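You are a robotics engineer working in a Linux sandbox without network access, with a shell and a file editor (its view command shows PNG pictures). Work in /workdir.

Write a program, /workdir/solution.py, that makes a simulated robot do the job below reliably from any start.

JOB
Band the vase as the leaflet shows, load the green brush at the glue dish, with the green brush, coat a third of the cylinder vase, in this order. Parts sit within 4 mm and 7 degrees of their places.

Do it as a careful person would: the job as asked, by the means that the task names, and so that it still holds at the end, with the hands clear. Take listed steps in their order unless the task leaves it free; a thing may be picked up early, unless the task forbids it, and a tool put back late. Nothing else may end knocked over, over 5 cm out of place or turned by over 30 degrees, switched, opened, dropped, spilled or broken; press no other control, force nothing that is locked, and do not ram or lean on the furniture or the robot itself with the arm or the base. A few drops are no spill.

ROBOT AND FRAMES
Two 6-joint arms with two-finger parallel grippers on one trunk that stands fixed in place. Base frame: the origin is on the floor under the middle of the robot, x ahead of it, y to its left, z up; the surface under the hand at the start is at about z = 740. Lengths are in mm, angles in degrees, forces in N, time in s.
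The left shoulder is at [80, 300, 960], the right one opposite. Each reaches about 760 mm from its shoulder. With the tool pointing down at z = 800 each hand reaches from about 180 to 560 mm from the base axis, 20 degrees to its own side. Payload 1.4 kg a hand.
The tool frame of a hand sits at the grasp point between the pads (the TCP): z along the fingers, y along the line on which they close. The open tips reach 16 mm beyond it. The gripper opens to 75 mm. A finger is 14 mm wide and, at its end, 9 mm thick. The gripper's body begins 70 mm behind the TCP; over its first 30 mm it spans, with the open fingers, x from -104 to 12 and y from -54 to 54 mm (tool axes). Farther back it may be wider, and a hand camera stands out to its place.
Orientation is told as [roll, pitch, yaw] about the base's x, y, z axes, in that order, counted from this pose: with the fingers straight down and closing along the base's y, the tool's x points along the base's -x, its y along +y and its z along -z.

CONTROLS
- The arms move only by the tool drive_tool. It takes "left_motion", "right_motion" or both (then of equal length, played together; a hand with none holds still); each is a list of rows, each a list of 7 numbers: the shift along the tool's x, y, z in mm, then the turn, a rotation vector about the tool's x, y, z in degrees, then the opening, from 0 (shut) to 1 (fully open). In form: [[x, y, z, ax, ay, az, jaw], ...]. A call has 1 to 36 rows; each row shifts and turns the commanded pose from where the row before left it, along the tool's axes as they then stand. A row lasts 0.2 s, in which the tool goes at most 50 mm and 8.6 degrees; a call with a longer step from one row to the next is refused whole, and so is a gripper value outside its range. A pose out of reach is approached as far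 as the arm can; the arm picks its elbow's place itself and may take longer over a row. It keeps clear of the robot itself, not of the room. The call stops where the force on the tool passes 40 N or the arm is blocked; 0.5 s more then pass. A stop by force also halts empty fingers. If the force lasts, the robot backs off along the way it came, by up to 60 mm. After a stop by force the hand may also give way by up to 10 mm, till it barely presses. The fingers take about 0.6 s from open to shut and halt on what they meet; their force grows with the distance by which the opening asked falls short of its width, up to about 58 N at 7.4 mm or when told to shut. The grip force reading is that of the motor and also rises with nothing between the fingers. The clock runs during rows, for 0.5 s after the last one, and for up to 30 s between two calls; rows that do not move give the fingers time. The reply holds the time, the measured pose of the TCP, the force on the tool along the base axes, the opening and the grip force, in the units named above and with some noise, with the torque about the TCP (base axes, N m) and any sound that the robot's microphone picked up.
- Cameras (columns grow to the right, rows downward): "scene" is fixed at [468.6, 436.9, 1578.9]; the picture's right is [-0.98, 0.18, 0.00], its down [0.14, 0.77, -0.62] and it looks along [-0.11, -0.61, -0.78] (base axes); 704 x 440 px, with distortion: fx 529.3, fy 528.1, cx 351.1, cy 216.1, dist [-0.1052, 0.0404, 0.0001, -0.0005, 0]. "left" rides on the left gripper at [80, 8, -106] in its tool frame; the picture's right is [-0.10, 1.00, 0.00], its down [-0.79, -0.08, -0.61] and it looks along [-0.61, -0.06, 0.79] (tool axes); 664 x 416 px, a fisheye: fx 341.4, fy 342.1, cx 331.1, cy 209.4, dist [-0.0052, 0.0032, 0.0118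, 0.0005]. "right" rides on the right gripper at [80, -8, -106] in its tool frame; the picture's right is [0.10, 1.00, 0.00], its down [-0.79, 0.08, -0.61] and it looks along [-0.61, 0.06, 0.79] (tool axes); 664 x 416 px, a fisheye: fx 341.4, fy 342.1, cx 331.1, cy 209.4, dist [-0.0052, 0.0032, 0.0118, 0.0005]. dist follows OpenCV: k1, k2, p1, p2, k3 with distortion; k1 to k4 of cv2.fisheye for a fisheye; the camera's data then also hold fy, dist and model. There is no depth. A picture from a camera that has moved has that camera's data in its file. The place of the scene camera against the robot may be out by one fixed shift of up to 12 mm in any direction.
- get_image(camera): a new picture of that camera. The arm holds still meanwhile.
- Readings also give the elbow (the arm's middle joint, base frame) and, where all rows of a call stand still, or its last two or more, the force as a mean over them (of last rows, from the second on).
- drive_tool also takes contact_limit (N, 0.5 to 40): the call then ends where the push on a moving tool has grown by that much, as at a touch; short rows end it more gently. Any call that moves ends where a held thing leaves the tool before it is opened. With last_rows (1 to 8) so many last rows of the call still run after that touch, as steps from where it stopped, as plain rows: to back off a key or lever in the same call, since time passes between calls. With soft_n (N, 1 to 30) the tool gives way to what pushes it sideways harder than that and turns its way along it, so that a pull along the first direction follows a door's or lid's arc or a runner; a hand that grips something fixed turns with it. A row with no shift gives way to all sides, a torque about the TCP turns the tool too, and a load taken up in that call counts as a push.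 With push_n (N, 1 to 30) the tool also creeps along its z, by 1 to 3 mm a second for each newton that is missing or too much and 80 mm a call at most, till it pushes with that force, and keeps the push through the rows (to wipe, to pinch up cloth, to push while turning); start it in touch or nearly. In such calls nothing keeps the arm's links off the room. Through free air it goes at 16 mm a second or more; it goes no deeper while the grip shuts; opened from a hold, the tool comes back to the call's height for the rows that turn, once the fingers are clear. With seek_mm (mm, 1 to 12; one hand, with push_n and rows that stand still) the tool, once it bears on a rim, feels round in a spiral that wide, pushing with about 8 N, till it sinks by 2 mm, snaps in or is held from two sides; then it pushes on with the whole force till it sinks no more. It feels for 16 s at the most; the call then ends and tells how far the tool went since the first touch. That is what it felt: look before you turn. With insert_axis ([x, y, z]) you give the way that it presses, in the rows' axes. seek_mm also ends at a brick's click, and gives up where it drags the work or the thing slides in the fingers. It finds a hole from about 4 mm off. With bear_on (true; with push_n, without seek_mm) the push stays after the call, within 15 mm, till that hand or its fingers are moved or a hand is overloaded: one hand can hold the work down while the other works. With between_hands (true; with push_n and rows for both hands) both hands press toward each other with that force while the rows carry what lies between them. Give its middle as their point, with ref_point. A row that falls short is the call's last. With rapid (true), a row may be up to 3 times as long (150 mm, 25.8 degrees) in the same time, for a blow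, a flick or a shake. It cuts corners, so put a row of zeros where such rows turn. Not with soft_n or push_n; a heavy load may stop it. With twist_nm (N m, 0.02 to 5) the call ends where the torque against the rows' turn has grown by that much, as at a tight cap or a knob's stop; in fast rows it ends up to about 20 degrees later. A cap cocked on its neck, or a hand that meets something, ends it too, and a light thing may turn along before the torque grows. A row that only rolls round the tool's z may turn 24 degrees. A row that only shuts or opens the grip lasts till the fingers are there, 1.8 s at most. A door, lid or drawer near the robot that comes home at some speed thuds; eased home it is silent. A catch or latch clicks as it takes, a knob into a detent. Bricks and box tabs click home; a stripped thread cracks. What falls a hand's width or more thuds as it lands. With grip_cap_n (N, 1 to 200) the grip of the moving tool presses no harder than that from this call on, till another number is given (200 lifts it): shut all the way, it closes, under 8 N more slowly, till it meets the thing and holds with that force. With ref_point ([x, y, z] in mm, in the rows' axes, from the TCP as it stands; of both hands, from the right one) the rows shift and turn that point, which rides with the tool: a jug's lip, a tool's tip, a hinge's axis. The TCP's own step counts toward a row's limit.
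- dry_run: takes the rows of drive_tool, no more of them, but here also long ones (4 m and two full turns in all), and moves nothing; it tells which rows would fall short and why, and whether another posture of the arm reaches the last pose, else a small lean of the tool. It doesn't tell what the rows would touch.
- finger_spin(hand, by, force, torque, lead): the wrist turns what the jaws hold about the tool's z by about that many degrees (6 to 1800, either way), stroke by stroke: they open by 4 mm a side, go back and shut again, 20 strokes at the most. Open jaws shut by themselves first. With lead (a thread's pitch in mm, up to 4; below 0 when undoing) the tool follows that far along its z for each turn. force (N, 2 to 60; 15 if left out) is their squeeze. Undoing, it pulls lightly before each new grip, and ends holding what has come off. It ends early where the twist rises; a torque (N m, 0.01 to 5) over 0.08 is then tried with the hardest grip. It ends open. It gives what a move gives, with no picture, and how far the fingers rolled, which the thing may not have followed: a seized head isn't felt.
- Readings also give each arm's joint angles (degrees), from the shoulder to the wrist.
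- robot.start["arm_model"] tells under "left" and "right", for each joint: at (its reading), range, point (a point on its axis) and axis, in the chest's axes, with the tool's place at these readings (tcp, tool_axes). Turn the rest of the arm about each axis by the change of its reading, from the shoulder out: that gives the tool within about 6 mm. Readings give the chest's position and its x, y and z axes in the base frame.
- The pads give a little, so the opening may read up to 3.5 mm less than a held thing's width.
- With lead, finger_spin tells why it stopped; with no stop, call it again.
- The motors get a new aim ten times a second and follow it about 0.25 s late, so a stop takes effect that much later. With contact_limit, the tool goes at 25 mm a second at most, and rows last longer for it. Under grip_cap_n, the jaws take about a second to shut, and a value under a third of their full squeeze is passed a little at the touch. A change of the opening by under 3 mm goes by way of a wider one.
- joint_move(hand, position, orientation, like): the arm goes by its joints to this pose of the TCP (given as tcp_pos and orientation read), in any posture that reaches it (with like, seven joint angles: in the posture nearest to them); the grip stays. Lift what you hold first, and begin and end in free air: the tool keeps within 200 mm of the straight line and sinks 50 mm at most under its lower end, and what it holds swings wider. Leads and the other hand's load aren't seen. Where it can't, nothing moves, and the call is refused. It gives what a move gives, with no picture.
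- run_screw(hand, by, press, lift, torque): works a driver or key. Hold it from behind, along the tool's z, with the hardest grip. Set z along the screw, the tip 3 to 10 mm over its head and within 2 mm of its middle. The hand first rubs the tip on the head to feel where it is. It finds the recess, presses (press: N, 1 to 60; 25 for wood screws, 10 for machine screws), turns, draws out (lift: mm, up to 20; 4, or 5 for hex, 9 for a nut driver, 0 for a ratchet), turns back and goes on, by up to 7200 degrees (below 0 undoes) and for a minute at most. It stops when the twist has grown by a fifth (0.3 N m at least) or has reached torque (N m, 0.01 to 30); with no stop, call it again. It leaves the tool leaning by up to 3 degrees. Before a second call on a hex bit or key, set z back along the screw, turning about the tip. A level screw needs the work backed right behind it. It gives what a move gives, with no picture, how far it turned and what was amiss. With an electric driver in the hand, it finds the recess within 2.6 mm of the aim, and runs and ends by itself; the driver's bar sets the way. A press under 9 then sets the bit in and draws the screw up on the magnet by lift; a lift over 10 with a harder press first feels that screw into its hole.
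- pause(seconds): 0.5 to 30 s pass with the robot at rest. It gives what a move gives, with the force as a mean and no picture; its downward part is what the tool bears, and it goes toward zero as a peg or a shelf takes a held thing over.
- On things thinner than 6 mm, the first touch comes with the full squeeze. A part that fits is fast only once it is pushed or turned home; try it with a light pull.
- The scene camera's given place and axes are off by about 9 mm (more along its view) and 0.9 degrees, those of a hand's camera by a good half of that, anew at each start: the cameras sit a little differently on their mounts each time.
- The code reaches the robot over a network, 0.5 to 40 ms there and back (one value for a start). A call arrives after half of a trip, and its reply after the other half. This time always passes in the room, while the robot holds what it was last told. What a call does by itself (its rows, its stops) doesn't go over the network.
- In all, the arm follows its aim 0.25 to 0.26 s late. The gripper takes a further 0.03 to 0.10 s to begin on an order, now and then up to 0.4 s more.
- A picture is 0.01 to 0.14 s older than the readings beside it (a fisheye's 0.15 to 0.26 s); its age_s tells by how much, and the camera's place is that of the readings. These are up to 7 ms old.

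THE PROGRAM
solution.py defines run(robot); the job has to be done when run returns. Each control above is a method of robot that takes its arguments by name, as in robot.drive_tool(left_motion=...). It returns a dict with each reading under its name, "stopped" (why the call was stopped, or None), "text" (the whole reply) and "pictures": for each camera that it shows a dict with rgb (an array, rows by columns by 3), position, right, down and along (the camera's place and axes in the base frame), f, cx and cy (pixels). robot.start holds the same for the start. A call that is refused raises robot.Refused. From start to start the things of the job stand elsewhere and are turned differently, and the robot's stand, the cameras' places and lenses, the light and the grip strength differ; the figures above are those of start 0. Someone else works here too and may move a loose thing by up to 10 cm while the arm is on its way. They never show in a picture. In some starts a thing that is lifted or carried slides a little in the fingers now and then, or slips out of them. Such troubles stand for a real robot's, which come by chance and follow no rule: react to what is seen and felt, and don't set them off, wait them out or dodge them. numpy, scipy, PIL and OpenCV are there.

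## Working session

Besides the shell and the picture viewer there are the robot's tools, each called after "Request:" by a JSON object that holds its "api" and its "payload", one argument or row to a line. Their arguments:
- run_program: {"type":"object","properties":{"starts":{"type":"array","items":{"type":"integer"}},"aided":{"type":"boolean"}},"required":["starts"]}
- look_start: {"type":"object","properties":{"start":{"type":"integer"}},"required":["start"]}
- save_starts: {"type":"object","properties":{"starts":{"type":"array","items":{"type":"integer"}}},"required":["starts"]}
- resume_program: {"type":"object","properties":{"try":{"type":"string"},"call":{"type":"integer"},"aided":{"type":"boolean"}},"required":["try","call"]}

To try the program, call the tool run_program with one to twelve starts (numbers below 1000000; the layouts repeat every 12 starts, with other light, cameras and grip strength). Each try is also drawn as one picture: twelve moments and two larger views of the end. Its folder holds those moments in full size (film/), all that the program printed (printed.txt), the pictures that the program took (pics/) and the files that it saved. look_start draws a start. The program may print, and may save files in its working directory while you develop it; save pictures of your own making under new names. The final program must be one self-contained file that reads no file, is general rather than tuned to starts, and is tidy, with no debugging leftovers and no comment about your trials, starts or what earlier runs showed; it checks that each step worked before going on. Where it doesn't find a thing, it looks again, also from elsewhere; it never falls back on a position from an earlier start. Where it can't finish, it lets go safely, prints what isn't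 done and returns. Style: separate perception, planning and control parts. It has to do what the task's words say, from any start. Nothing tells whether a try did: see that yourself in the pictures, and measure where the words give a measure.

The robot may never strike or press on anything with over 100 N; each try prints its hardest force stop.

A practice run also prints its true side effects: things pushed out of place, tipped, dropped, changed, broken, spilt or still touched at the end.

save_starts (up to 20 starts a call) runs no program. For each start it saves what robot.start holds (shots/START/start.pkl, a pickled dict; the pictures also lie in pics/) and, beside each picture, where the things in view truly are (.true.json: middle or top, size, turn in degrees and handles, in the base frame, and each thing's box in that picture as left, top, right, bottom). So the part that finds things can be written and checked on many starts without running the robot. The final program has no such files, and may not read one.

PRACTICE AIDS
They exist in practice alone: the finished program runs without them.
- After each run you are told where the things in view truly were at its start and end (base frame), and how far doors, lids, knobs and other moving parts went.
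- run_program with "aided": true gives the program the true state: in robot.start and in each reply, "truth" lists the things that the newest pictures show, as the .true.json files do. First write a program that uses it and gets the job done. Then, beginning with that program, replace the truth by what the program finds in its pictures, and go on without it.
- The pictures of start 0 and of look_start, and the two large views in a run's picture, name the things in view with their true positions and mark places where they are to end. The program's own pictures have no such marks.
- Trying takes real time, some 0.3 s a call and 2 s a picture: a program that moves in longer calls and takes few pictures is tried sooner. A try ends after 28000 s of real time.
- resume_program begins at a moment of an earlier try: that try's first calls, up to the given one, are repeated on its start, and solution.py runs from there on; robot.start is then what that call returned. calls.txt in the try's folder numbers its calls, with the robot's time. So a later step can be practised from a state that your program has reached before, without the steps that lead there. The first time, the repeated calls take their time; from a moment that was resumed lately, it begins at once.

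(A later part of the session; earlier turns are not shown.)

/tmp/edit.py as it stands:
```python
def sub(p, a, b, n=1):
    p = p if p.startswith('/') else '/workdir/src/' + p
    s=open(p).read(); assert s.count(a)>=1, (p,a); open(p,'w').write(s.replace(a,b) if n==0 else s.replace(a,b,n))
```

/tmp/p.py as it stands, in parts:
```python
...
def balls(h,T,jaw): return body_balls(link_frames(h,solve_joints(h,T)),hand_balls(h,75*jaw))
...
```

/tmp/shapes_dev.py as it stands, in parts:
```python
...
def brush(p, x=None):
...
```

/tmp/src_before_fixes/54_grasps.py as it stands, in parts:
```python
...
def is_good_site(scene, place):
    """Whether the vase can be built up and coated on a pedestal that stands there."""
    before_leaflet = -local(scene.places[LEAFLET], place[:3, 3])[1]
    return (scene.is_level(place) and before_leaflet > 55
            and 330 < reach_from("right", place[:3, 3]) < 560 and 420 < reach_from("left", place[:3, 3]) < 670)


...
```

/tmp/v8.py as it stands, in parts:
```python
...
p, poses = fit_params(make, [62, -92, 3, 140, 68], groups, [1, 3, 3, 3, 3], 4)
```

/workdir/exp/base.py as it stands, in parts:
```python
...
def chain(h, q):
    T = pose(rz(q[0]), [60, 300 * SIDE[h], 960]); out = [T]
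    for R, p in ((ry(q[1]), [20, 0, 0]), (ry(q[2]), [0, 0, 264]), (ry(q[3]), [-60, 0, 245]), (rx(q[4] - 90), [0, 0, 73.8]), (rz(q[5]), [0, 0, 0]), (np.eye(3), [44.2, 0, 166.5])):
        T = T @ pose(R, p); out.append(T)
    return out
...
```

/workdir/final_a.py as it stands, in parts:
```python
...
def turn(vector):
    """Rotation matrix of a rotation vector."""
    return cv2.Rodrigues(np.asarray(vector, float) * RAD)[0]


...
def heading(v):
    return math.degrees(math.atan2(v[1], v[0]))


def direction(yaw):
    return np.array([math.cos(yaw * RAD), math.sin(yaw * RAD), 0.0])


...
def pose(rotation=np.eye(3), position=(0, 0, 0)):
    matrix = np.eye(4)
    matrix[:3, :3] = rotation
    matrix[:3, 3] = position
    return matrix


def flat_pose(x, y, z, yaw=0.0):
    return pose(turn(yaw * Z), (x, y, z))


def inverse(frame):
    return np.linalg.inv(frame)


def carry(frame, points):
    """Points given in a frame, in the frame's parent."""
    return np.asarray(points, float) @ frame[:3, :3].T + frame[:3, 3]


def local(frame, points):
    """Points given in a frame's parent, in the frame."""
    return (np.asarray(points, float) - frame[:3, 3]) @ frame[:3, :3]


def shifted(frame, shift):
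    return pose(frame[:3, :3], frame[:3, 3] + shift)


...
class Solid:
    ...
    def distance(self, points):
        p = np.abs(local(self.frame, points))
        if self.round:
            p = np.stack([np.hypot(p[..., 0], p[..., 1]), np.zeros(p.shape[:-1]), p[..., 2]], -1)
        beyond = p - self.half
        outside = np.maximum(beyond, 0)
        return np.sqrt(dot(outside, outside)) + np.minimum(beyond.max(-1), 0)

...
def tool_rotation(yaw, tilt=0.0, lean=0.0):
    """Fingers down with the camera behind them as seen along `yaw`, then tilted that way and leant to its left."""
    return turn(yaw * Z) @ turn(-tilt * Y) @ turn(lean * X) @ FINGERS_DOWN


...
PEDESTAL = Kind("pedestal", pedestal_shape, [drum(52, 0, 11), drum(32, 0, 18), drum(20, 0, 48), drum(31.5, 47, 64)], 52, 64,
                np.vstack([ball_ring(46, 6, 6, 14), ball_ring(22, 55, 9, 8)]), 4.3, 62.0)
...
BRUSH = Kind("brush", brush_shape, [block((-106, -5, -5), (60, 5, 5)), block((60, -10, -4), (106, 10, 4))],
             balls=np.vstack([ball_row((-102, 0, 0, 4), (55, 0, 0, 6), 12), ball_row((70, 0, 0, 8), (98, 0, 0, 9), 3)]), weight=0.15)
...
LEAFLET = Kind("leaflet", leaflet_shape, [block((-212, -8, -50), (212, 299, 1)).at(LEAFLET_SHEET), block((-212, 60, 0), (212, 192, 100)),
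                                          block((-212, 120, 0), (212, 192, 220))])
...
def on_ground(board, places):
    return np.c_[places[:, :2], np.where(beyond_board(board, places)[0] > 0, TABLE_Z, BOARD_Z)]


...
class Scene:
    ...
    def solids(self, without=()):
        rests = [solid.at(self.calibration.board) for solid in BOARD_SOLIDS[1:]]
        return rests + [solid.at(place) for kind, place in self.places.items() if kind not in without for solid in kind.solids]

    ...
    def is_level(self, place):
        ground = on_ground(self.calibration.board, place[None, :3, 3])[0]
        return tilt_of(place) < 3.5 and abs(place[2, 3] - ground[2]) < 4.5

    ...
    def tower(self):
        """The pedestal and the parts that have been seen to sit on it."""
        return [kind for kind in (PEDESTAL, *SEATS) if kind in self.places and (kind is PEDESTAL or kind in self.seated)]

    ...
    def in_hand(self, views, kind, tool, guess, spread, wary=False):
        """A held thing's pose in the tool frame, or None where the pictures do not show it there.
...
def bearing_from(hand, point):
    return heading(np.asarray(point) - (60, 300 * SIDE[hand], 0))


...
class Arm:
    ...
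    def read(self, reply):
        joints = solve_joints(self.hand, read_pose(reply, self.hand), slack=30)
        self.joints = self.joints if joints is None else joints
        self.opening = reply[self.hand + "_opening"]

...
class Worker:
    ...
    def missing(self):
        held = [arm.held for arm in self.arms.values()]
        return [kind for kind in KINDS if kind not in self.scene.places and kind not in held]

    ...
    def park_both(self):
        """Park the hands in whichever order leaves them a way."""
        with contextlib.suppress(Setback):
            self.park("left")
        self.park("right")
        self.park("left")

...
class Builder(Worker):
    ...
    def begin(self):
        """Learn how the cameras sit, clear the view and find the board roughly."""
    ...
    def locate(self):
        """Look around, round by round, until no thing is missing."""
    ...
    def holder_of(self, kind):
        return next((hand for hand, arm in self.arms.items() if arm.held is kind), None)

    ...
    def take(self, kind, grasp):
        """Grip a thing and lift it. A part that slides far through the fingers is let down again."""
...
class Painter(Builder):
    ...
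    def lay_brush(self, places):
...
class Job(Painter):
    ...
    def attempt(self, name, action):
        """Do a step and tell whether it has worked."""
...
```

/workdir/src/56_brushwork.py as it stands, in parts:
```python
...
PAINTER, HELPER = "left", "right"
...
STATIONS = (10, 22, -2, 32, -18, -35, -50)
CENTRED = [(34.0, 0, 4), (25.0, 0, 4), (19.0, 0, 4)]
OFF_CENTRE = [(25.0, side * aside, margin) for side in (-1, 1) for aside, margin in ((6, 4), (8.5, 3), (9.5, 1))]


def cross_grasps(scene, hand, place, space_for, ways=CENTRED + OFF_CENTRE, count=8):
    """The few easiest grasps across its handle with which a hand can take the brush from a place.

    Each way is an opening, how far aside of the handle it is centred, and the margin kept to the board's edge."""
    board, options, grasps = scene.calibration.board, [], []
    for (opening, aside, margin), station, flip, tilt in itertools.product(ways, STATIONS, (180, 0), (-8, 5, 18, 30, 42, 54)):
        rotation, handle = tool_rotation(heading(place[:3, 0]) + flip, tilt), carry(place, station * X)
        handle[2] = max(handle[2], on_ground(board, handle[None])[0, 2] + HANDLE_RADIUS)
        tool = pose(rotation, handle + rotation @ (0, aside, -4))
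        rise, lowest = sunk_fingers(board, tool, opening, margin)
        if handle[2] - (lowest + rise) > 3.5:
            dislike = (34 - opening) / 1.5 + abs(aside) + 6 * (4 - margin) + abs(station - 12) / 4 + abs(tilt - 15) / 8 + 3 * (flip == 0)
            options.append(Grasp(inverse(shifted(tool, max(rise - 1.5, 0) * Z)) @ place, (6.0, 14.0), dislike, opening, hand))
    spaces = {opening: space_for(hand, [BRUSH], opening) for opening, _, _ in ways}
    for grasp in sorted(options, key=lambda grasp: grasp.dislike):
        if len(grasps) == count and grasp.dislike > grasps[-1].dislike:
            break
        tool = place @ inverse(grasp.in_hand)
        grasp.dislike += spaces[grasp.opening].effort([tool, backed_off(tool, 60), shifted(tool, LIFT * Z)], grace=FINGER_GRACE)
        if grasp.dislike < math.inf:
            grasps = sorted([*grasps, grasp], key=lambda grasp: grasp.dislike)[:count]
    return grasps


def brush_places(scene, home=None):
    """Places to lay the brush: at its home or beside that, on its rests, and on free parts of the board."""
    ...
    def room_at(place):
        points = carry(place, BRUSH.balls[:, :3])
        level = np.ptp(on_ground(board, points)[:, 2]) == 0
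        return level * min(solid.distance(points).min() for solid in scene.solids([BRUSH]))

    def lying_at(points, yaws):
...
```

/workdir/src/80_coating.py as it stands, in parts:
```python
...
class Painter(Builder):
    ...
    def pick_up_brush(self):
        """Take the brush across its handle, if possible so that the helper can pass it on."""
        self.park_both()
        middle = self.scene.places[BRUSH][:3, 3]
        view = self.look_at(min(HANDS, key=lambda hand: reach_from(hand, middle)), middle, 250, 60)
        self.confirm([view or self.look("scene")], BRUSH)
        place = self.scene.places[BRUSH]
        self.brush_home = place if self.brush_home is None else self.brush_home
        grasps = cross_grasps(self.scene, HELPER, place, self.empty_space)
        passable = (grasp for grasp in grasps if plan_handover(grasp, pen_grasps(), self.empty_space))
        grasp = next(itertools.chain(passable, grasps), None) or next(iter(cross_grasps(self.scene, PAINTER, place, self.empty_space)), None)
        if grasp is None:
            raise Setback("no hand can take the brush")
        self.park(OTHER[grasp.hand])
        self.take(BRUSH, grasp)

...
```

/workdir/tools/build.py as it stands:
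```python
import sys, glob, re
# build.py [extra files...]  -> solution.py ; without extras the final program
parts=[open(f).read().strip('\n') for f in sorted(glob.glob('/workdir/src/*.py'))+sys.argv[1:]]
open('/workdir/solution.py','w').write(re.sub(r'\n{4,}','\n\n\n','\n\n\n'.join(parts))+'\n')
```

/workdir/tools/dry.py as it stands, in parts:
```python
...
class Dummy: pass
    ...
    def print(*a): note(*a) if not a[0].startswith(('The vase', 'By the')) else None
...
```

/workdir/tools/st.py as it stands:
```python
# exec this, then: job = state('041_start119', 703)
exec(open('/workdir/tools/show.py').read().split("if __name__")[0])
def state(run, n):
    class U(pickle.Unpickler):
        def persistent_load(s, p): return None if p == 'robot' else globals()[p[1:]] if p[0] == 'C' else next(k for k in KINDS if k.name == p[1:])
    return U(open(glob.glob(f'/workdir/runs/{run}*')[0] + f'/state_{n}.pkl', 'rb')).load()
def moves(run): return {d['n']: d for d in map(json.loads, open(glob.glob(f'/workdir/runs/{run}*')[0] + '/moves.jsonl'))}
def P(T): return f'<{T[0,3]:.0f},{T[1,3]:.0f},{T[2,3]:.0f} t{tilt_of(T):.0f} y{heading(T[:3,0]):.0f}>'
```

Request:
{"api": "run_program", "payload": {
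  "starts": [120,121,122,123,124,125,126,127,128,129,130,131],
  "aided": false
}}

```text
start 120: the program ran to its end; ended at 1315 s after 570 calls; force stops 0; side effects: none; picture: runs/042_start120/film.png
truly, at the start (base frame, mm): glass pedestal middle [410.0, -245.0, 780.0], turned 48.0 degrees; cylinder vase middle [534.0, -84.0, 820.0], turned -95.0 degrees; wide rhinestone band middle [208.0, -277.0, 757.0], turned -142.0 degrees; lipped rhinestone band middle [310.0, -334.0, 756.0], turned -101.0 degrees; green brush middle [331.0, -97.0, 771.0], turned -130.0 degrees; glue dish middle [621.0, 40.0, 753.0], turned -3.0 degrees; vase leaflet middle [526.0, -386.0, 873.0], turned -132.0 degrees; vase project board middle [385.0, -158.0, 756.0], turned -130.0 degrees
truly, at the end (base frame, mm): glass pedestal middle [411.0, -246.0, 780.0], turned 48.0 degrees; cylinder vase middle [411.0, -246.0, 870.0], turned -111.0 degrees; wide rhinestone band middle [412.0, -246.0, 822.0], turned -45.0 degrees; lipped rhinestone band middle [411.0, -246.0, 938.0], turned -39.0 degrees; green brush middle [329.0, -101.0, 771.0], turned -129.0 degrees; glue dish middle [625.0, 37.0, 753.0], turned -3.0 degrees; vase leaflet middle [526.0, -386.0, 873.0], turned -132.0 degrees; vase project board middle [385.0, -158.0, 756.0], turned -130.0 degrees
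Setback in 'seat the wide band': the wide band has shifted in the fingers.
The vase is banded and coated, and the brush is back.
By the glue that has left the bristles, about 38% of the vase is coated.

start 121: the program ran to its end; ended at 911 s after 402 calls; force stops 0; side effects: none; picture: runs/042_start121/film.png
truly, at the start (base frame, mm): glass pedestal middle [453.0, -74.0, 780.0], turned -140.0 degrees; cylinder vase middle [612.0, -80.0, 809.0], turned 90.0 degrees; wide rhinestone band middle [240.0, -146.0, 758.0], turned 24.0 degrees; lipped rhinestone band middle [406.0, -231.0, 753.0], turned 117.0 degrees; green brush middle [362.0, 16.0, 771.0], turned -135.0 degrees; glue dish middle [709.0, 131.0, 753.0], turned 20.0 degrees; vase project board middle [410.0, -49.0, 756.0], turned -135.0 degrees; vase leaflet middle [630.0, -213.0, 873.0], turned -135.0 degrees
truly, at the end (base frame, mm): glass pedestal middle [453.0, -74.0, 780.0], turned -140.0 degrees; cylinder vase middle [453.0, -75.0, 870.0], turned -177.0 degrees; wide rhinestone band middle [452.0, -75.0, 822.0], turned 125.0 degrees; lipped rhinestone band middle [453.0, -74.0, 938.0], turned 174.0 degrees; green brush middle [363.0, 15.0, 771.0], turned -135.0 degrees; glue dish middle [710.0, 130.0, 753.0], turned 20.0 degrees; vase project board middle [410.0, -50.0, 756.0], turned -135.0 degrees; vase leaflet middle [630.0, -213.0, 873.0], turned -135.0 degrees
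Setback in 'see that the brush has taken up glue': the brush has not taken up glue.
The vase is banded and coated, and the brush is back.
By the glue that has left the bristles, about 37% of the vase is coated.

start 122: the program ran to its end; ended at 971 s after 435 calls; force stops 0; side effects: none; picture: runs/042_start122/film.png
truly, at the start (base frame, mm): glass pedestal middle [579.0, -48.0, 780.0], turned 80.0 degrees; cylinder vase middle [571.0, 90.0, 820.0], turned 145.0 degrees; wide rhinestone band middle [411.0, -247.0, 758.0], turned 159.0 degrees; lipped rhinestone band middle [513.0, -210.0, 756.0], turned -154.0 degrees; green brush middle [400.0, -85.0, 771.0], turned -89.0 degrees; glue dish middle [482.0, 258.0, 753.0], turned -109.0 degrees; vase project board middle [480.0, -96.0, 756.0], turned -89.0 degrees
truly, at the end (base frame, mm): glass pedestal middle [525.0, -76.0, 780.0], turned 80.0 degrees; cylinder vase middle [525.0, -77.0, 870.0], turned 120.0 degrees; wide rhinestone band middle [525.0, -77.0, 822.0], turned -175.0 degrees; lipped rhinestone band middle [525.0, -77.0, 938.0], turned -165.0 degrees; green brush middle [403.0, -84.0, 771.0], turned -89.0 degrees; glue dish middle [486.0, 258.0, 753.0], turned -108.0 degrees; vase project board middle [480.0, -97.0, 756.0], turned -89.0 degrees
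The vase is banded and coated, and the brush is back.
By the glue that has left the bristles, about 37% of the vase is coated.

start 123: the program ran to its end; ended at 1237 s after 526 calls; force stops 0; side effects: dressed brush on the floor; picture: runs/042_start123/film.png
truly, at the start (base frame, mm): glass pedestal middle [457.0, 54.0, 780.0], turned -54.0 degrees; cylinder vase middle [552.0, -112.0, 820.0], turned 50.0 degrees; wide rhinestone band middle [276.0, -191.0, 758.0], turned -135.0 degrees; lipped rhinestone band middle [344.0, -322.0, 754.0], turned 37.0 degrees; green brush middle [277.0, -37.0, 746.0], turned -132.0 degrees; glue dish middle [641.0, 76.0, 753.0], turned 177.0 degrees; vase project board middle [410.0, -120.0, 756.0], turned -135.0 degrees; vase leaflet middle [653.0, -225.0, 873.0], turned -132.0 degrees
truly, at the end (base frame, mm): glass pedestal middle [458.0, 54.0, 780.0], turned -54.0 degrees; cylinder vase middle [457.0, 53.0, 870.0], turned 77.0 degrees; wide rhinestone band middle [457.0, 53.0, 822.0], turned -106.0 degrees; lipped rhinestone band middle [457.0, 53.0, 938.0], turned 155.0 degrees; green brush middle [-47.0, 297.0, 31.0], turned 116.0 degrees; glue dish middle [642.0, 75.0, 753.0], turned 177.0 degrees; vase project board middle [410.0, -120.0, 756.0], turned -135.0 degrees; vase leaflet middle [653.0, -225.0, 873.0], turned -132.0 degrees
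Setback in 'seat the vase': the vase has slid through the fingers.
Setback in 'seat the wide band': the wide band is not where it was.
Setback in 'coat a third of the vase': the left arm stopped: stopped in row 6 (left hand): the held thing left the tool; the commanded pose is now the measured one.
Setback in 'find the things': the brush cannot be found.
Setback in 'find the things': the brush cannot be found.
Setback in 'find the things': the brush cannot be found.
Not done: find the things; take the brush; see how the brush sits in the fingers; coat a third of the vase; check the banded vase.
By the glue that has left the bristles, about 37% of the vase is coated.

start 124: the program ran to its end; ended at 1573 s after 762 calls; force stops 0; side effects: none; picture: runs/042_start124/film.png
truly, at the start (base frame, mm): glass pedestal middle [416.0, -247.0, 780.0], turned 151.0 degrees; cylinder vase middle [511.0, -137.0, 820.0], turned -149.0 degrees; wide rhinestone band middle [208.0, -256.0, 758.0], turned -100.0 degrees; lipped rhinestone band middle [217.0, -397.0, 748.0], turned 138.0 degrees; green brush middle [287.0, -67.0, 750.0], turned -120.0 degrees; glue dish middle [620.0, 40.0, 753.0], turned 159.0 degrees; vase leaflet middle [594.0, -318.0, 873.0], turned -135.0 degrees; vase project board middle [375.0, -156.0, 756.0], turned -135.0 degrees
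truly, at the end (base frame, mm): glass pedestal middle [417.0, -248.0, 780.0], turned 151.0 degrees; cylinder vase middle [418.0, -248.0, 870.0], turned -166.0 degrees; wide rhinestone band middle [418.0, -248.0, 822.0], turned -61.0 degrees; lipped rhinestone band middle [419.0, -248.0, 938.0], turned -147.0 degrees; green brush middle [274.0, -56.0, 745.0], turned -121.0 degrees; glue dish middle [621.0, 39.0, 753.0], turned 159.0 degrees; vase project board middle [375.0, -156.0, 756.0], turned -135.0 degrees; vase leaflet middle [594.0, -318.0, 873.0], turned -135.0 degrees
Setback in 'seat the lipped band': the lipped band does not go into its seat.
Setback in 'take the brush': the brush had to be laid down to be taken in another way.
The vase is banded and coated, and the brush is back.
By the glue that has left the bristles, about 39% of the vase is coated.

start 125: the program ran to its end; ended at 1045 s after 459 calls; force stops 0; side effects: none; picture: runs/042_start125/film.png
truly, at the start (base frame, mm): glass pedestal middle [437.0, 123.0, 780.0], turned -2.0 degrees; cylinder vase middle [550.0, -48.0, 820.0], turned 145.0 degrees; wide rhinestone band middle [200.0, -149.0, 758.0], turned 99.0 degrees; lipped rhinestone band middle [341.0, -277.0, 756.0], turned -115.0 degrees; green brush middle [242.0, -8.0, 746.0], turned 47.0 degrees; glue dish middle [693.0, 92.0, 753.0], turned -19.0 degrees; vase project board middle [375.0, -85.0, 756.0], turned -135.0 degrees; vase leaflet middle [584.0, -256.0, 873.0], turned -137.0 degrees
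truly, at the end (base frame, mm): glass pedestal middle [417.0, -105.0, 780.0], turned -24.0 degrees; cylinder vase middle [417.0, -105.0, 870.0], turned 130.0 degrees; wide rhinestone band middle [416.0, -104.0, 822.0], turned -65.0 degrees; lipped rhinestone band middle [417.0, -104.0, 938.0], turned -45.0 degrees; green brush middle [242.0, -6.0, 746.0], turned 47.0 degrees; glue dish middle [697.0, 90.0, 753.0], turned -19.0 degrees; vase project board middle [375.0, -85.0, 756.0], turned -135.0 degrees; vase leaflet middle [584.0, -256.0, 873.0], turned -137.0 degrees
The vase is banded and coated, and the brush is back.
By the glue that has left the bristles, about 39% of the vase is coated.

start 126: the program ran to its end; ended at 1137 s after 522 calls; force stops 0; side effects: none; picture: runs/042_start126/film.png
truly, at the start (base frame, mm): glass pedestal middle [498.0, -143.0, 780.0], turned 44.0 degrees; cylinder vase middle [679.0, -11.0, 820.0], turned -92.0 degrees; wide rhinestone band middle [320.0, -114.0, 758.0], turned 10.0 degrees; lipped rhinestone band middle [395.0, -222.0, 756.0], turned 24.0 degrees; green brush middle [449.0, 10.0, 771.0], turned -141.0 degrees; glue dish middle [718.0, 174.0, 753.0], turned 173.0 degrees; vase project board middle [490.0, -59.0, 756.0], turned -141.0 degrees; vase leaflet middle [701.0, -213.0, 873.0], turned -134.0 degrees
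truly, at the end (base frame, mm): glass pedestal middle [499.0, -144.0, 780.0], turned 44.0 degrees; cylinder vase middle [499.0, -144.0, 870.0], turned -105.0 degrees; wide rhinestone band middle [500.0, -144.0, 822.0], turned -24.0 degrees; lipped rhinestone band middle [499.0, -144.0, 938.0], turned 18.0 degrees; green brush middle [452.0, 10.0, 771.0], turned -141.0 degrees; glue dish middle [720.0, 172.0, 753.0], turned 173.0 degrees; vase project board middle [490.0, -59.0, 756.0], turned -141.0 degrees
The vase is banded and coated, and the brush is back.
By the glue that has left the bristles, about 38% of the vase is coated.

start 127: the program ran to its end; ended at 1128 s after 509 calls; force stops 0; side effects: none; picture: runs/042_start127/film.png
truly, at the start (base frame, mm): glass pedestal middle [437.0, -150.0, 780.0], turned -127.0 degrees; cylinder vase middle [508.0, 60.0, 820.0], turned 118.0 degrees; wide rhinestone band middle [311.0, -85.0, 758.0], turned -135.0 degrees; lipped rhinestone band middle [346.0, -225.0, 753.0], turned -23.0 degrees; green brush middle [330.0, 69.0, 746.0], turned -138.0 degrees; glue dish middle [626.0, 211.0, 753.0], turned 42.0 degrees; vase leaflet middle [628.0, -203.0, 873.0], turned -135.0 degrees; vase project board middle [445.0, -14.0, 756.0], turned -135.0 degrees; teal ribbon spool middle [354.0, -714.0, 754.0], turned -135.0 degrees
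truly, at the end (base frame, mm): glass pedestal middle [438.0, -151.0, 780.0], turned -127.0 degrees; cylinder vase middle [438.0, -151.0, 870.0], turned 84.0 degrees; wide rhinestone band middle [439.0, -150.0, 822.0], turned -172.0 degrees; lipped rhinestone band middle [438.0, -151.0, 938.0], turned -66.0 degrees; green brush middle [331.0, 70.0, 746.0], turned -138.0 degrees; glue dish middle [629.0, 210.0, 753.0], turned 43.0 degrees; vase leaflet middle [628.0, -203.0, 873.0], turned -135.0 degrees; vase project board middle [446.0, -14.0, 756.0], turned -135.0 degrees
Setback in 'see that the brush has taken up glue': the brush has not taken up glue.
The vase is banded and coated, and the brush is back.
By the glue that has left the bristles, about 43% of the vase is coated.

start 128: the program ran to its end; ended at 928 s after 402 calls; force stops 0; side effects: none; picture: runs/042_start128/film.png
truly, at the start (base frame, mm): glass pedestal middle [498.0, 154.0, 778.0], turned -48.0 degrees; cylinder vase middle [503.0, 11.0, 820.0], turned -46.0 degrees; wide rhinestone band middle [311.0, -156.0, 758.0], turned -135.0 degrees; lipped rhinestone band middle [363.0, -284.0, 756.0], turned -50.0 degrees; green brush middle [362.0, 7.0, 750.0], turned 65.0 degrees; glue dish middle [759.0, 116.0, 753.0], turned -101.0 degrees; vase project board middle [445.0, -85.0, 756.0], turned -135.0 degrees; vase leaflet middle [653.0, -240.0, 873.0], turned -133.0 degrees
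truly, at the end (base frame, mm): glass pedestal middle [469.0, -121.0, 780.0], turned -77.0 degrees; cylinder vase middle [470.0, -120.0, 870.0], turned -66.0 degrees; wide rhinestone band middle [470.0, -120.0, 822.0], turned -157.0 degrees; lipped rhinestone band middle [470.0, -121.0, 938.0], turned -110.0 degrees; green brush middle [368.0, 18.0, 749.0], turned 63.0 degrees; glue dish middle [759.0, 116.0, 753.0], turned -101.0 degrees; vase project board middle [445.0, -85.0, 756.0], turned -135.0 degrees; vase leaflet middle [653.0, -240.0, 873.0], turned -133.0 degrees
Setback in 'take the brush': the brush has slipped out of the fingers.
The vase is banded and coated, and the brush is back.
By the glue that has left the bristles, about 41% of the vase is coated.

start 129: the program ran to its end; ended at 2194 s after 967 calls; force stops 1, the hardest at 40 N; side effects: none; picture: runs/042_start129/film.png
truly, at the start (base frame, mm): glass pedestal middle [512.0, -98.0, 780.0], turned 177.0 degrees; cylinder vase middle [573.0, 2.0, 820.0], turned -138.0 degrees; wide rhinestone band middle [317.0, -116.0, 758.0], turned -41.0 degrees; lipped rhinestone band middle [392.0, -202.0, 756.0], turned -46.0 degrees; green brush middle [449.0, 5.0, 771.0], turned -138.0 degrees; glue dish middle [734.0, 169.0, 753.0], turned -82.0 degrees; vase project board middle [493.0, -62.0, 756.0], turned -138.0 degrees; vase leaflet middle [688.0, -264.0, 873.0], turned -145.0 degrees
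truly, at the end (base frame, mm): glass pedestal middle [513.0, -100.0, 780.0], turned 178.0 degrees; cylinder vase middle [513.0, -100.0, 870.0], turned -145.0 degrees; wide rhinestone band middle [513.0, -100.0, 822.0], turned -68.0 degrees; lipped rhinestone band middle [513.0, -101.0, 938.0], turned -59.0 degrees; green brush middle [586.0, -28.0, 753.0], turned -91.0 degrees; glue dish middle [735.0, 169.0, 753.0], turned -82.0 degrees; vase project board middle [494.0, -63.0, 756.0], turned -138.0 degrees; vase leaflet middle [688.0, -264.0, 873.0], turned -145.0 degrees
Setback in 'seat the vase': the vase has slid through the fingers.
Setback in 'coat a third of the vase': the left arm stopped: stopped in row 5 (left hand): the held thing left the tool; the commanded pose is now the measured one.
Setback in 'take the brush': the brush has slipped out of the fingers.
Setback in 'take the brush': the right arm stopped: stopped in row 5 (right hand): the force on the tool passed its limit at 40 N (the readings are from after the stop); the commanded pose is now the measured one.
Setback in 'take the brush': something holds the right hand back.
Setback in 'take the brush': something holds the right hand back.
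Setback in 'coat a third of the vase': the left arm stopped: stopped in row 12 (left hand): the held thing left the tool; the commanded pose is now the measured one.
Setback in 'take the brush': the right hand cannot reach that far.
Setback in 'coat a third of the vase': the left arm stopped: stopped in row 5 (left hand): the held thing left the tool; the commanded pose is now the measured one.
Setback in 'take the brush': no hand can take the brush.
Setback in 'take the brush': no hand can take the brush.
Setback in 'take the brush': no hand can take the brush.
Setback in 'take the brush': no hand can take the brush.
Setback in 'take the brush': no hand can take the brush.
Setback in 'take the brush': no hand can take the brush.
Setback in 'take the brush': no hand can take the brush.
Setback in 'take the brush': no hand can take the brush.
Setback in 'take the brush': no hand can take the brush.
Setback in 'take the brush': no hand can take the brush.
Setback in 'take the brush': no hand can take the brush.
Not done: take the brush; see how the brush sits in the fingers; load the brush; coat a third of the vase; check the banded vase.
By the glue that has left the bristles, about 33% of the vase is coated.

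start 130: the program ran to its end; ended at 1091 s after 491 calls; force stops 0; side effects: none; picture: runs/042_start130/film.png
truly, at the start (base frame, mm): glass pedestal middle [551.0, 182.0, 779.0], turned -49.0 degrees; cylinder vase middle [661.0, 121.0, 812.0], turned -134.0 degrees; wide rhinestone band middle [327.0, -69.0, 758.0], turned -139.0 degrees; lipped rhinestone band middle [424.0, -141.0, 756.0], turned 132.0 degrees; green brush middle [434.0, 39.0, 754.0], turned 155.0 degrees; glue dish middle [659.0, 305.0, 753.0], turned 20.0 degrees; vase project board middle [445.0, -14.0, 756.0], turned -135.0 degrees; vase leaflet middle [683.0, -128.0, 873.0], turned -134.0 degrees; teal ribbon spool middle [354.0, -714.0, 754.0], turned -135.0 degrees
truly, at the end (base frame, mm): glass pedestal middle [448.0, -49.0, 780.0], turned -79.0 degrees; cylinder vase middle [448.0, -48.0, 870.0], turned -166.0 degrees; wide rhinestone band middle [449.0, -48.0, 822.0], turned -123.0 degrees; lipped rhinestone band middle [448.0, -49.0, 938.0], turned 119.0 degrees; green brush middle [434.0, 39.0, 754.0], turned 155.0 degrees; glue dish middle [660.0, 305.0, 753.0], turned 20.0 degrees; vase project board middle [446.0, -14.0, 756.0], turned -135.0 degrees
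The vase is banded and coated, and the brush is back.
By the glue that has left the bristles, about 41% of the vase is coated.

start 131: the program ran to its end; ended at 1031 s after 446 calls; force stops 0; side effects: none; picture: runs/042_start131/film.png
truly, at the start (base frame, mm): glass pedestal middle [499.0, 25.0, 780.0], turned 136.0 degrees; cylinder vase middle [669.0, -38.0, 812.0], turned -32.0 degrees; wide rhinestone band middle [271.0, -45.0, 758.0], turned -56.0 degrees; lipped rhinestone band middle [366.0, -216.0, 754.0], turned 57.0 degrees; green brush middle [346.0, -29.0, 754.0], turned -45.0 degrees; glue dish middle [649.0, 181.0, 753.0], turned 42.0 degrees; vase leaflet middle [665.0, -177.0, 873.0], turned -135.0 degrees; vase project board middle [445.0, -14.0, 756.0], turned -135.0 degrees; teal ribbon spool middle [354.0, -714.0, 754.0], turned -135.0 degrees
truly, at the end (base frame, mm): glass pedestal middle [499.0, 24.0, 780.0], turned 136.0 degrees; cylinder vase middle [500.0, 23.0, 870.0], turned 11.0 degrees; wide rhinestone band middle [499.0, 23.0, 822.0], turned 1.0 degrees; lipped rhinestone band middle [499.0, 24.0, 938.0], turned 20.0 degrees; green brush middle [344.0, -30.0, 754.0], turned -45.0 degrees; glue dish middle [650.0, 181.0, 753.0], turned 42.0 degrees; vase project board middle [446.0, -14.0, 756.0], turned -135.0 degrees; vase leaflet middle [665.0, -177.0, 873.0], turned -135.0 degrees
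The vase is banded and coated, and the brush is back.
By the glue that has left the bristles, about 46% of the vase is coated.
```

```bash
cd /workdir; ls runs/042_start123 runs/042_start123/film; ls runs/042_start123/pics | tail -n 100 | grep png | tr '\n' ' '; echo; grep -n -v -E "drive_tool$|get_image$" runs/042_start123/calls.txt | head; grep -n -v -E "drive_tool$|get_image$" runs/042_start129/calls.txt | head -20; grep -l "held thing left" runs/0[34]*/printed.txt | wc -l; ls -d runs/0[34]* | wc -l; grep -H "held thing left\|brush has slipped" runs/0[34]*/printed.txt | cut -c1-130
```

```text
runs/042_start123:
calls.txt
film
film.png
pics
printed.txt
solution.py

runs/042_start123/film:
00_0s.png
01_61s.png
02_102s.png
03_167s.png
04_259s.png
05_424s.png
06_586s.png
07_808s.png
08_932s.png
09_1038s.png
10_1129s.png
11_1237s.png
444_left.png 450_left.png 462_left.png 466_right.png 468_scene.png 470_right.png 472_right.png 475_left.png 477_left.png 479_scene.png 481_left.png 483_left.png 486_right.png 488_scene.png 490_right.png 492_right.png 495_left.png 497_scene.png 501_left.png 504_right.png 506_scene.png 508_right.png 510_right.png 513_left.png 515_left.png 517_scene.png 519_left.png 521_left.png 524_right.png 526_scene.png 528_right.png 530_right.png 533_left.png 535_scene.png 539_left.png 542_right.png 544_scene.png 546_right.png 548_right.png 551_left.png 553_left.png 555_scene.png 557_left.png 559_left.png 562_right.png 564_scene.png 566_right.png 568_right.png 571_left.png 573_scene.png 
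408:408 890.7 s joint_move
270:270 581.8 s joint_move
294:294 629.0 s joint_move
314:314 682.2 s joint_move
756:756 1691.1 s joint_move
891:891 2010.7 s joint_move
14
79
runs/033_start65/printed.txt:Setback in 'stand the pedestal within reach': the right arm stopped: stopped in row 12 (right hand): 
runs/033_start69/printed.txt:Setback in 'load the brush': the left arm stopped: stopped in row 9 (left hand): the held thing left 
runs/033_start70/printed.txt:Setback in 'coat a third of the vase': the left arm stopped: stopped in row 9 (left hand): the held t
runs/036_start74/printed.txt:Setback in 'stand the pedestal within reach': the right arm stopped: stopped in row 10 (right hand): 
runs/036_start74/printed.txt:Setback in 'load the brush': the left arm stopped: stopped in row 12 (left hand): the held thing left
runs/036_start76/printed.txt:Setback in 'coat a third of the vase': the left arm stopped: stopped in row 36 (left hand): the held 
runs/036_start78/printed.txt:Setback in 'coat a third of the vase': the left arm stopped: stopped in row 10 (left hand): the held 
runs/036_start80/printed.txt:Setback in 'coat a third of the vase': the brush has slipped out of the fingers.
runs/038_start86/printed.txt:Setback in 'take the brush': the brush has slipped out of the fingers.
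runs/038_start88/printed.txt:Setback in 'find the things': the left arm stopped: stopped in row 12 (left hand): the held thing lef
runs/038_start95/printed.txt:Setback in 'seat the wide band': the left arm stopped: stopped in row 10 (left hand): the held thing 
runs/038_start95/printed.txt:Setback in 'seat the wide band': the right arm stopped: stopped in row 9 (right hand): the held thing
runs/039_start88/printed.txt:Setback in 'find the things': the left arm stopped: stopped in row 11 (left hand): the held thing lef
runs/040_start107/printed.txt:Setback in 'seat the wide band': the left arm stopped: stopped in row 13 (left hand): the held thing
runs/040_start97/printed.txt:Setback in 'see how the brush sits in the fingers': the left arm stopped: stopped in row 15 (left han
runs/040_start97/printed.txt:Setback in 'see how the brush sits in the fingers': the left arm stopped: stopped in row 17 (left han
runs/040_start97/printed.txt:Setback in 'coat a third of the vase': the left arm stopped: stopped in row 12 (left hand): the held 
runs/041_start116/printed.txt:Setback in 'stand the pedestal within reach': the left arm stopped: stopped in row 11 (left hand): t
runs/041_start116/printed.txt:Setback in 'take the brush': the right arm stopped: stopped in row 11 (right hand): the held thing l
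runs/042_start123/printed.txt:Setback in 'coat a third of the vase': the left arm stopped: stopped in row 6 (left hand): the held 
runs/042_start128/printed.txt:Setback in 'take the brush': the brush has slipped out of the fingers.
runs/042_start129/printed.txt:Setback in 'coat a third of the vase': the left arm stopped: stopped in row 5 (left hand): the held 
runs/042_start129/printed.txt:Setback in 'take the brush': the brush has slipped out of the fingers.
runs/042_start129/printed.txt:Setback in 'coat a third of the vase': the left arm stopped: stopped in row 12 (left hand): the held
runs/042_start129/printed.txt:Setback in 'coat a third of the vase': the left arm stopped: stopped in row 5 (left hand): the held 
```

View /workdir/runs/042_start123/film.png

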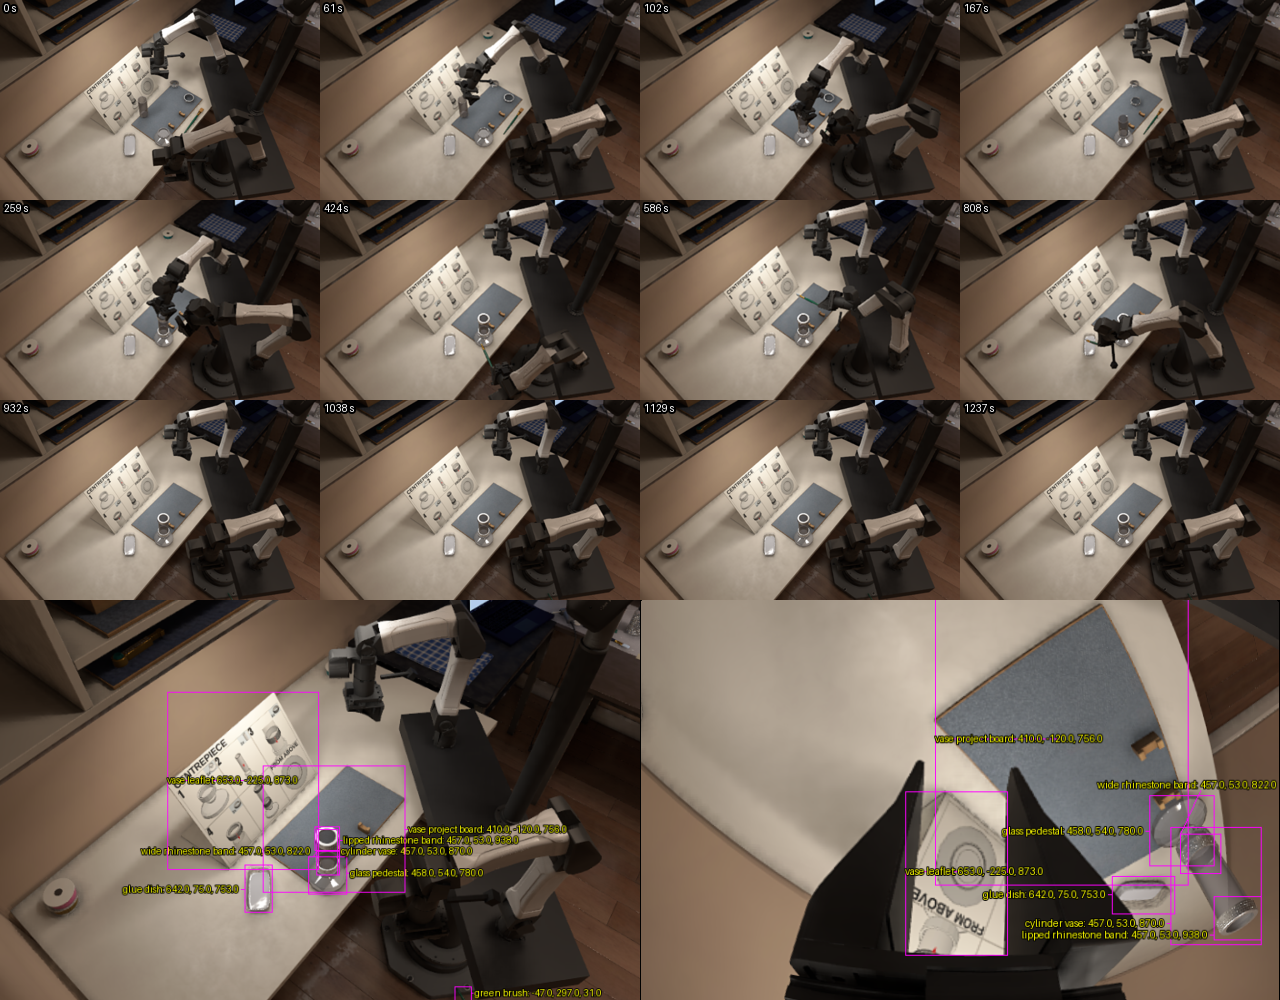

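View /workdir/runs/042_start129/film.png

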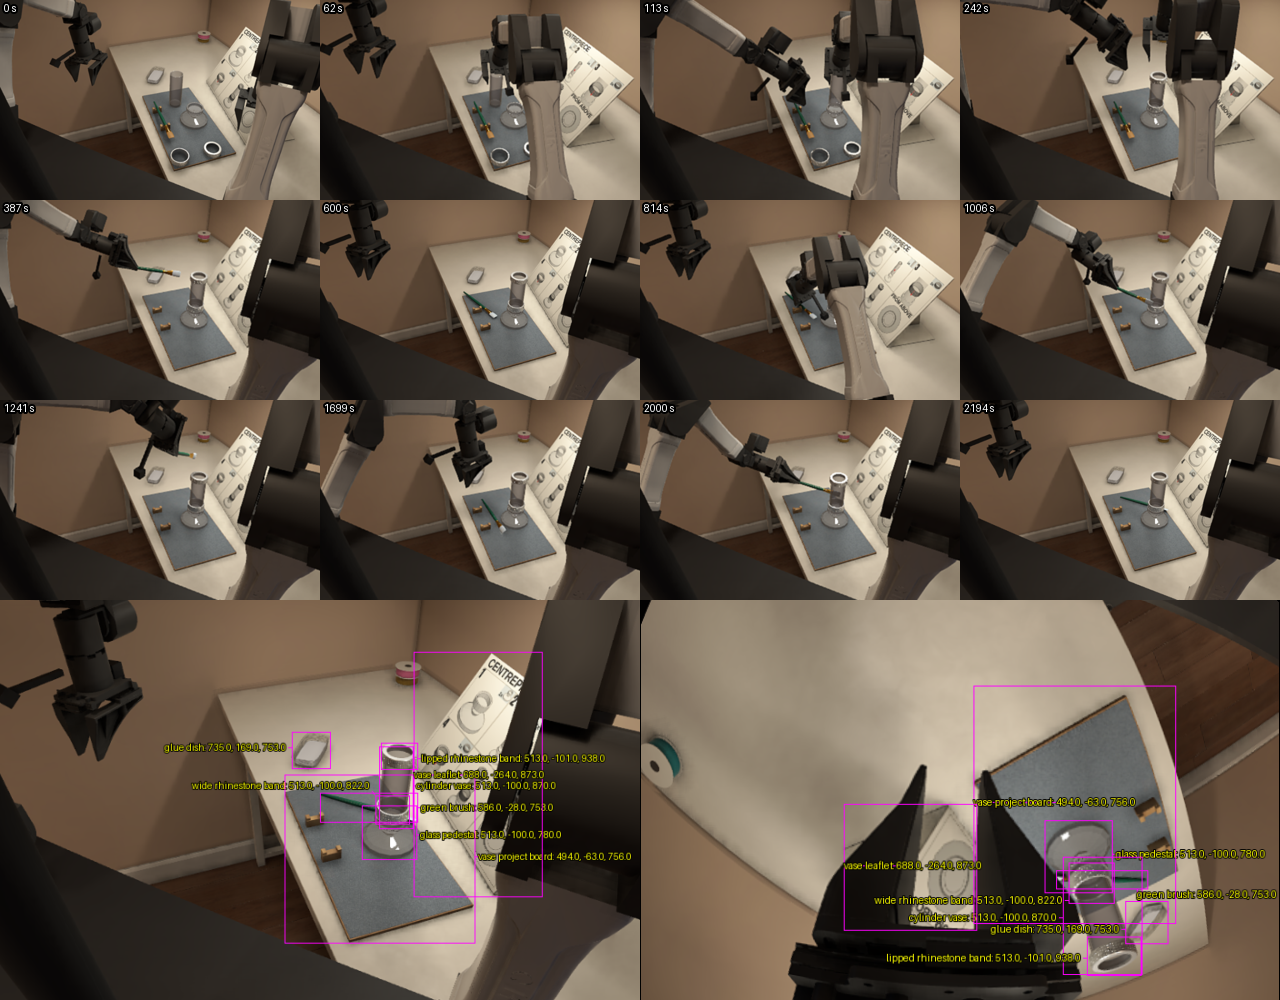

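```bash
cd /workdir && cp -r src /tmp/src_a && cat > /tmp/e6.py <<'EOF'
exec(open('/workdir/tools/edit.py').read())
sub('54_grasps.py', '''    """Whether the vase can be built up and coated on a pedestal that stands there."""
    before_leaflet = -local(scene.places[LEAFLET], place[:3, 3])[1]
    return (scene.is_level(place) and before_leaflet > 55
''', '''    """Whether the vase can be built up on a pedestal that stands there, and be coated with the brush over the table."""
    before_leaflet = -local(scene.places[LEAFLET], place[:3, 3])[1]
    inward = local(scene.calibration.board, place[:3, 3])[1]
    return (scene.is_level(place) and before_leaflet > 55 and inward > -20
''')
sub('56_brushwork.py', '''CENTRED = [(34.0, 0, 4), (25.0, 0, 4), (19.0, 0, 4)]
OFF_CENTRE = [(25.0, side * aside, margin) for side in (-1, 1) for aside, margin in ((6, 4), (8.5, 3), (9.5, 1))]
''', '''CENTRED = [(34.0, 0, 4, 0), (25.0, 0, 4, 0), (19.0, 0, 4, 0)]
OFF_CENTRE = [(25.0, side * aside, margin, 0) for side in (-1, 1) for aside, margin in ((6, 4), (8.5, 3), (9.5, 1))]
ASKEW = [(opening, 0, 4, side * skew) for side in (-1, 1) for opening, skew in ((34.0, 18), (42.0, 32), (52.0, 45))]
''')
sub('56_brushwork.py', '''    Each way is an opening, how far aside of the handle it is centred, and the margin kept to the board's edge."""
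    board, options, grasps = scene.calibration.board, [], []
    for (opening, aside, margin), station, flip, tilt in itertools.product(ways, STATIONS, (180, 0), (-8, 5, 18, 30, 42, 54)):
        rotation, handle = tool_rotation(heading(place[:3, 0]) + flip, tilt), carry(place, station * X)
''', '''    Each way is an opening, how far aside of the handle it is centred, the margin kept to the board's edge,
    and the angle by which the closing fingers turn the brush."""
    board, options, grasps = scene.calibration.board, [], []
    for (opening, aside, margin, skew), station, flip, tilt in itertools.product(ways, STATIONS, (180, 0), (-8, 5, 18, 30, 42, 54)):
        rotation, handle = tool_rotation(heading(place[:3, 0]) + flip + skew, tilt), carry(place, station * X)
        if skew and room_for_brush(scene, pose(turn(skew * Z), handle) @ shifted(place, -handle)) < 5:
            continue
''')
sub('56_brushwork.py', '''            dislike = (34 - opening) / 1.5 + abs(aside) + 6 * (4 - margin) + abs(station - 12) / 4 + abs(tilt - 15) / 8 + 3 * (flip == 0)
''', '''            dislike = (abs(34 - opening) / 1.5 + abs(aside) + 6 * (4 - margin) + abs(skew) / 2
                       + abs(station - 12) / 4 + abs(tilt - 15) / 8 + 3 * (flip == 0))
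''')
sub('56_brushwork.py', '''for opening, _, _ in ways}''', '''for opening, *_ in ways}''')
sub('56_brushwork.py', '''def cross_grasps(scene''', '''def room_for_brush(scene, place):
    return min(solid.distance(carry(place, BRUSH.balls[:, :3])).min() for solid in scene.solids([BRUSH]))


def cross_grasps(scene''')
sub('56_brushwork.py', '''        points = carry(place, BRUSH.balls[:, :3])
        level = np.ptp(on_ground(board, points)[:, 2]) == 0
        return level * min(solid.distance(points).min() for solid in scene.solids([BRUSH]))
''', '''        level = np.ptp(on_ground(board, carry(place, BRUSH.balls[:, :3]))[:, 2]) == 0
        return level * room_for_brush(scene, place)
''')
sub('80_coating.py', '''        grasp = next(itertools.chain(passable, grasps), None) or next(iter(cross_grasps(self.scene, PAINTER, place, self.empty_space)), None)
''', '''        others = (grasp for hand, ways in ((PAINTER, CENTRED + OFF_CENTRE), (HELPER, ASKEW), (PAINTER, ASKEW))
                  for grasp in cross_grasps(self.scene, hand, place, self.empty_space, ways, 1))
        grasp = next(itertools.chain(passable, grasps, others), None)
''')
EOF
python /tmp/e6.py && tools/mk.sh "MOST_SETBACKS=16" && (OMP_NUM_THREADS=1 python tools/dry.py 3 > /tmp/d1.txt 2>&1 &) ; cat > /tmp/t16.py <<'EOF'
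exec(open('/workdir/tools/st.py').read())
def last(name):
    ns=sorted(int(x.split('_')[-1][:-4]) for x in glob.glob(f'/workdir/runs/{name}/state_*.pkl')); job=state(name,ns[-1])
    for h,a in job.arms.items(): a.shunned.clear(); a.held=None
    return job
def tryit(job,pl):
    job.scene.places[BRUSH]=pl
    for hand,ways,tag in ((HELPER,CENTRED+OFF_CENTRE,'R'),(PAINTER,CENTRED+OFF_CENTRE,'L'),(HELPER,ASKEW,'r'),(PAINTER,ASKEW,'l')):
        g=cross_grasps(job.scene,hand,pl,job.empty_space,ways,1)
        if g: return tag,g[0]
    return '-',None
job=last('041_start117'); S=job.scene; d=np.array([513,-100,0])-S.places[PEDESTAL][:3,3]*(1,1,0)
for k in S.tower(): S.places[k]=shifted(S.places[k],d)
t,g=tryit(job,flat_pose(586,-28,753.4,-91)); print('129:',t,g and (g.opening,P(S.places[BRUSH]@inverse(g.in_hand)),g.dislike),flush=True)
rng=np.random.default_rng(0)
for name in ('041_start117','041_start114','041_start115','041_start108','041_start110'):
    job=last(name); S=job.scene; c=S.places[PEDESTAL][:3,3]; out=''
    while len(out)<14:
        a=bearing_from('left',c)+180+rng.uniform(-80,80); p=c+rng.uniform(70,190)*direction(a); p=on_ground(S.calibration.board,p[None])[0]+5.4*Z
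        pl=flat_pose(*p,a+180+rng.normal(0,35))
        if room_for_brush(S,pl)<3 or local(S.calibration.board,p)[1]<-140: continue
        out+=tryit(job,pl)[0]
    print(name,out,flush=True)
EOF
OMP_NUM_THREADS=1 timeout 110 python /tmp/t16.py; cut -c1-400 /tmp/d1.txt
```

```text
129: l (34.0, '<586,-7,763 t138 y107>', np.float64(43.522263604633636))
041_start117 rRRLRRRRrLLRRR
041_start114 RrRLRrRLRRRrRR
041_start115 RRRRRRRRRRRRRR
3  OK  sb0 calls172 cpu79 | take pede r t35 o75 d1 | set | take vase r t25 o75 d0 | watch d276 | take wide r t15 o75 d4 | watch d276 | take lipp r t25 o75 d1 | watch d276 | hand [-111.  -33.  200.] 11s | take brus r t9 o34 d14 | hand [-111.  -33.  200.] 11s | show [-80.  70. 110.] 4s | sweep 21 | hand [-111.  -33.  200.] 13s | lay 0 dz0 sl0
```

```bash
cd /workdir && sed -i 's/((34.0, 18), (42.0, 32), (52.0, 45))/((36.0, 18), (48.0, 32), (62.0, 45))/' src/56_brushwork.py && sed -i "s/^for name in (.*/for name in ():/" /tmp/t16.py && OMP_NUM_THREADS=1 python /tmp/t16.py && cat > /tmp/skew.py <<'EOF'
def run(robot):
    job = Job(robot); job.begin(); job.locate()
    for hand, ways in ((HELPER, ASKEW[1::3]), (PAINTER, ASKEW[0::3]), (HELPER, ASKEW[2::3])):
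        job.park_both()
        home = job.scene.places[BRUSH]
        g = cross_grasps(job.scene, hand, home, job.empty_space, ways, 1)
        print(hand, ways[0], 'none' if not g else round(g[0].dislike))
        if g and job.attempt('take', lambda: job.take(BRUSH, g[0])):
            arm = job.arms[hand]
            print(' held', round(arm.opening, 1), np.round(arm.in_hand[:3, 3], 1), np.round(arm.in_hand[:3, 0], 2))
            print(' laid', job.attempt('lay', lambda: job.lay_brush(brush_places(job.scene, home))))
        if job.missing() or job.holder_of(BRUSH):
            break
EOF
python tools/build.py /tmp/skew.py
```

```text
129: l (36.0, '<586,-7,763 t138 y107>', np.float64(44.855608747041714))
```

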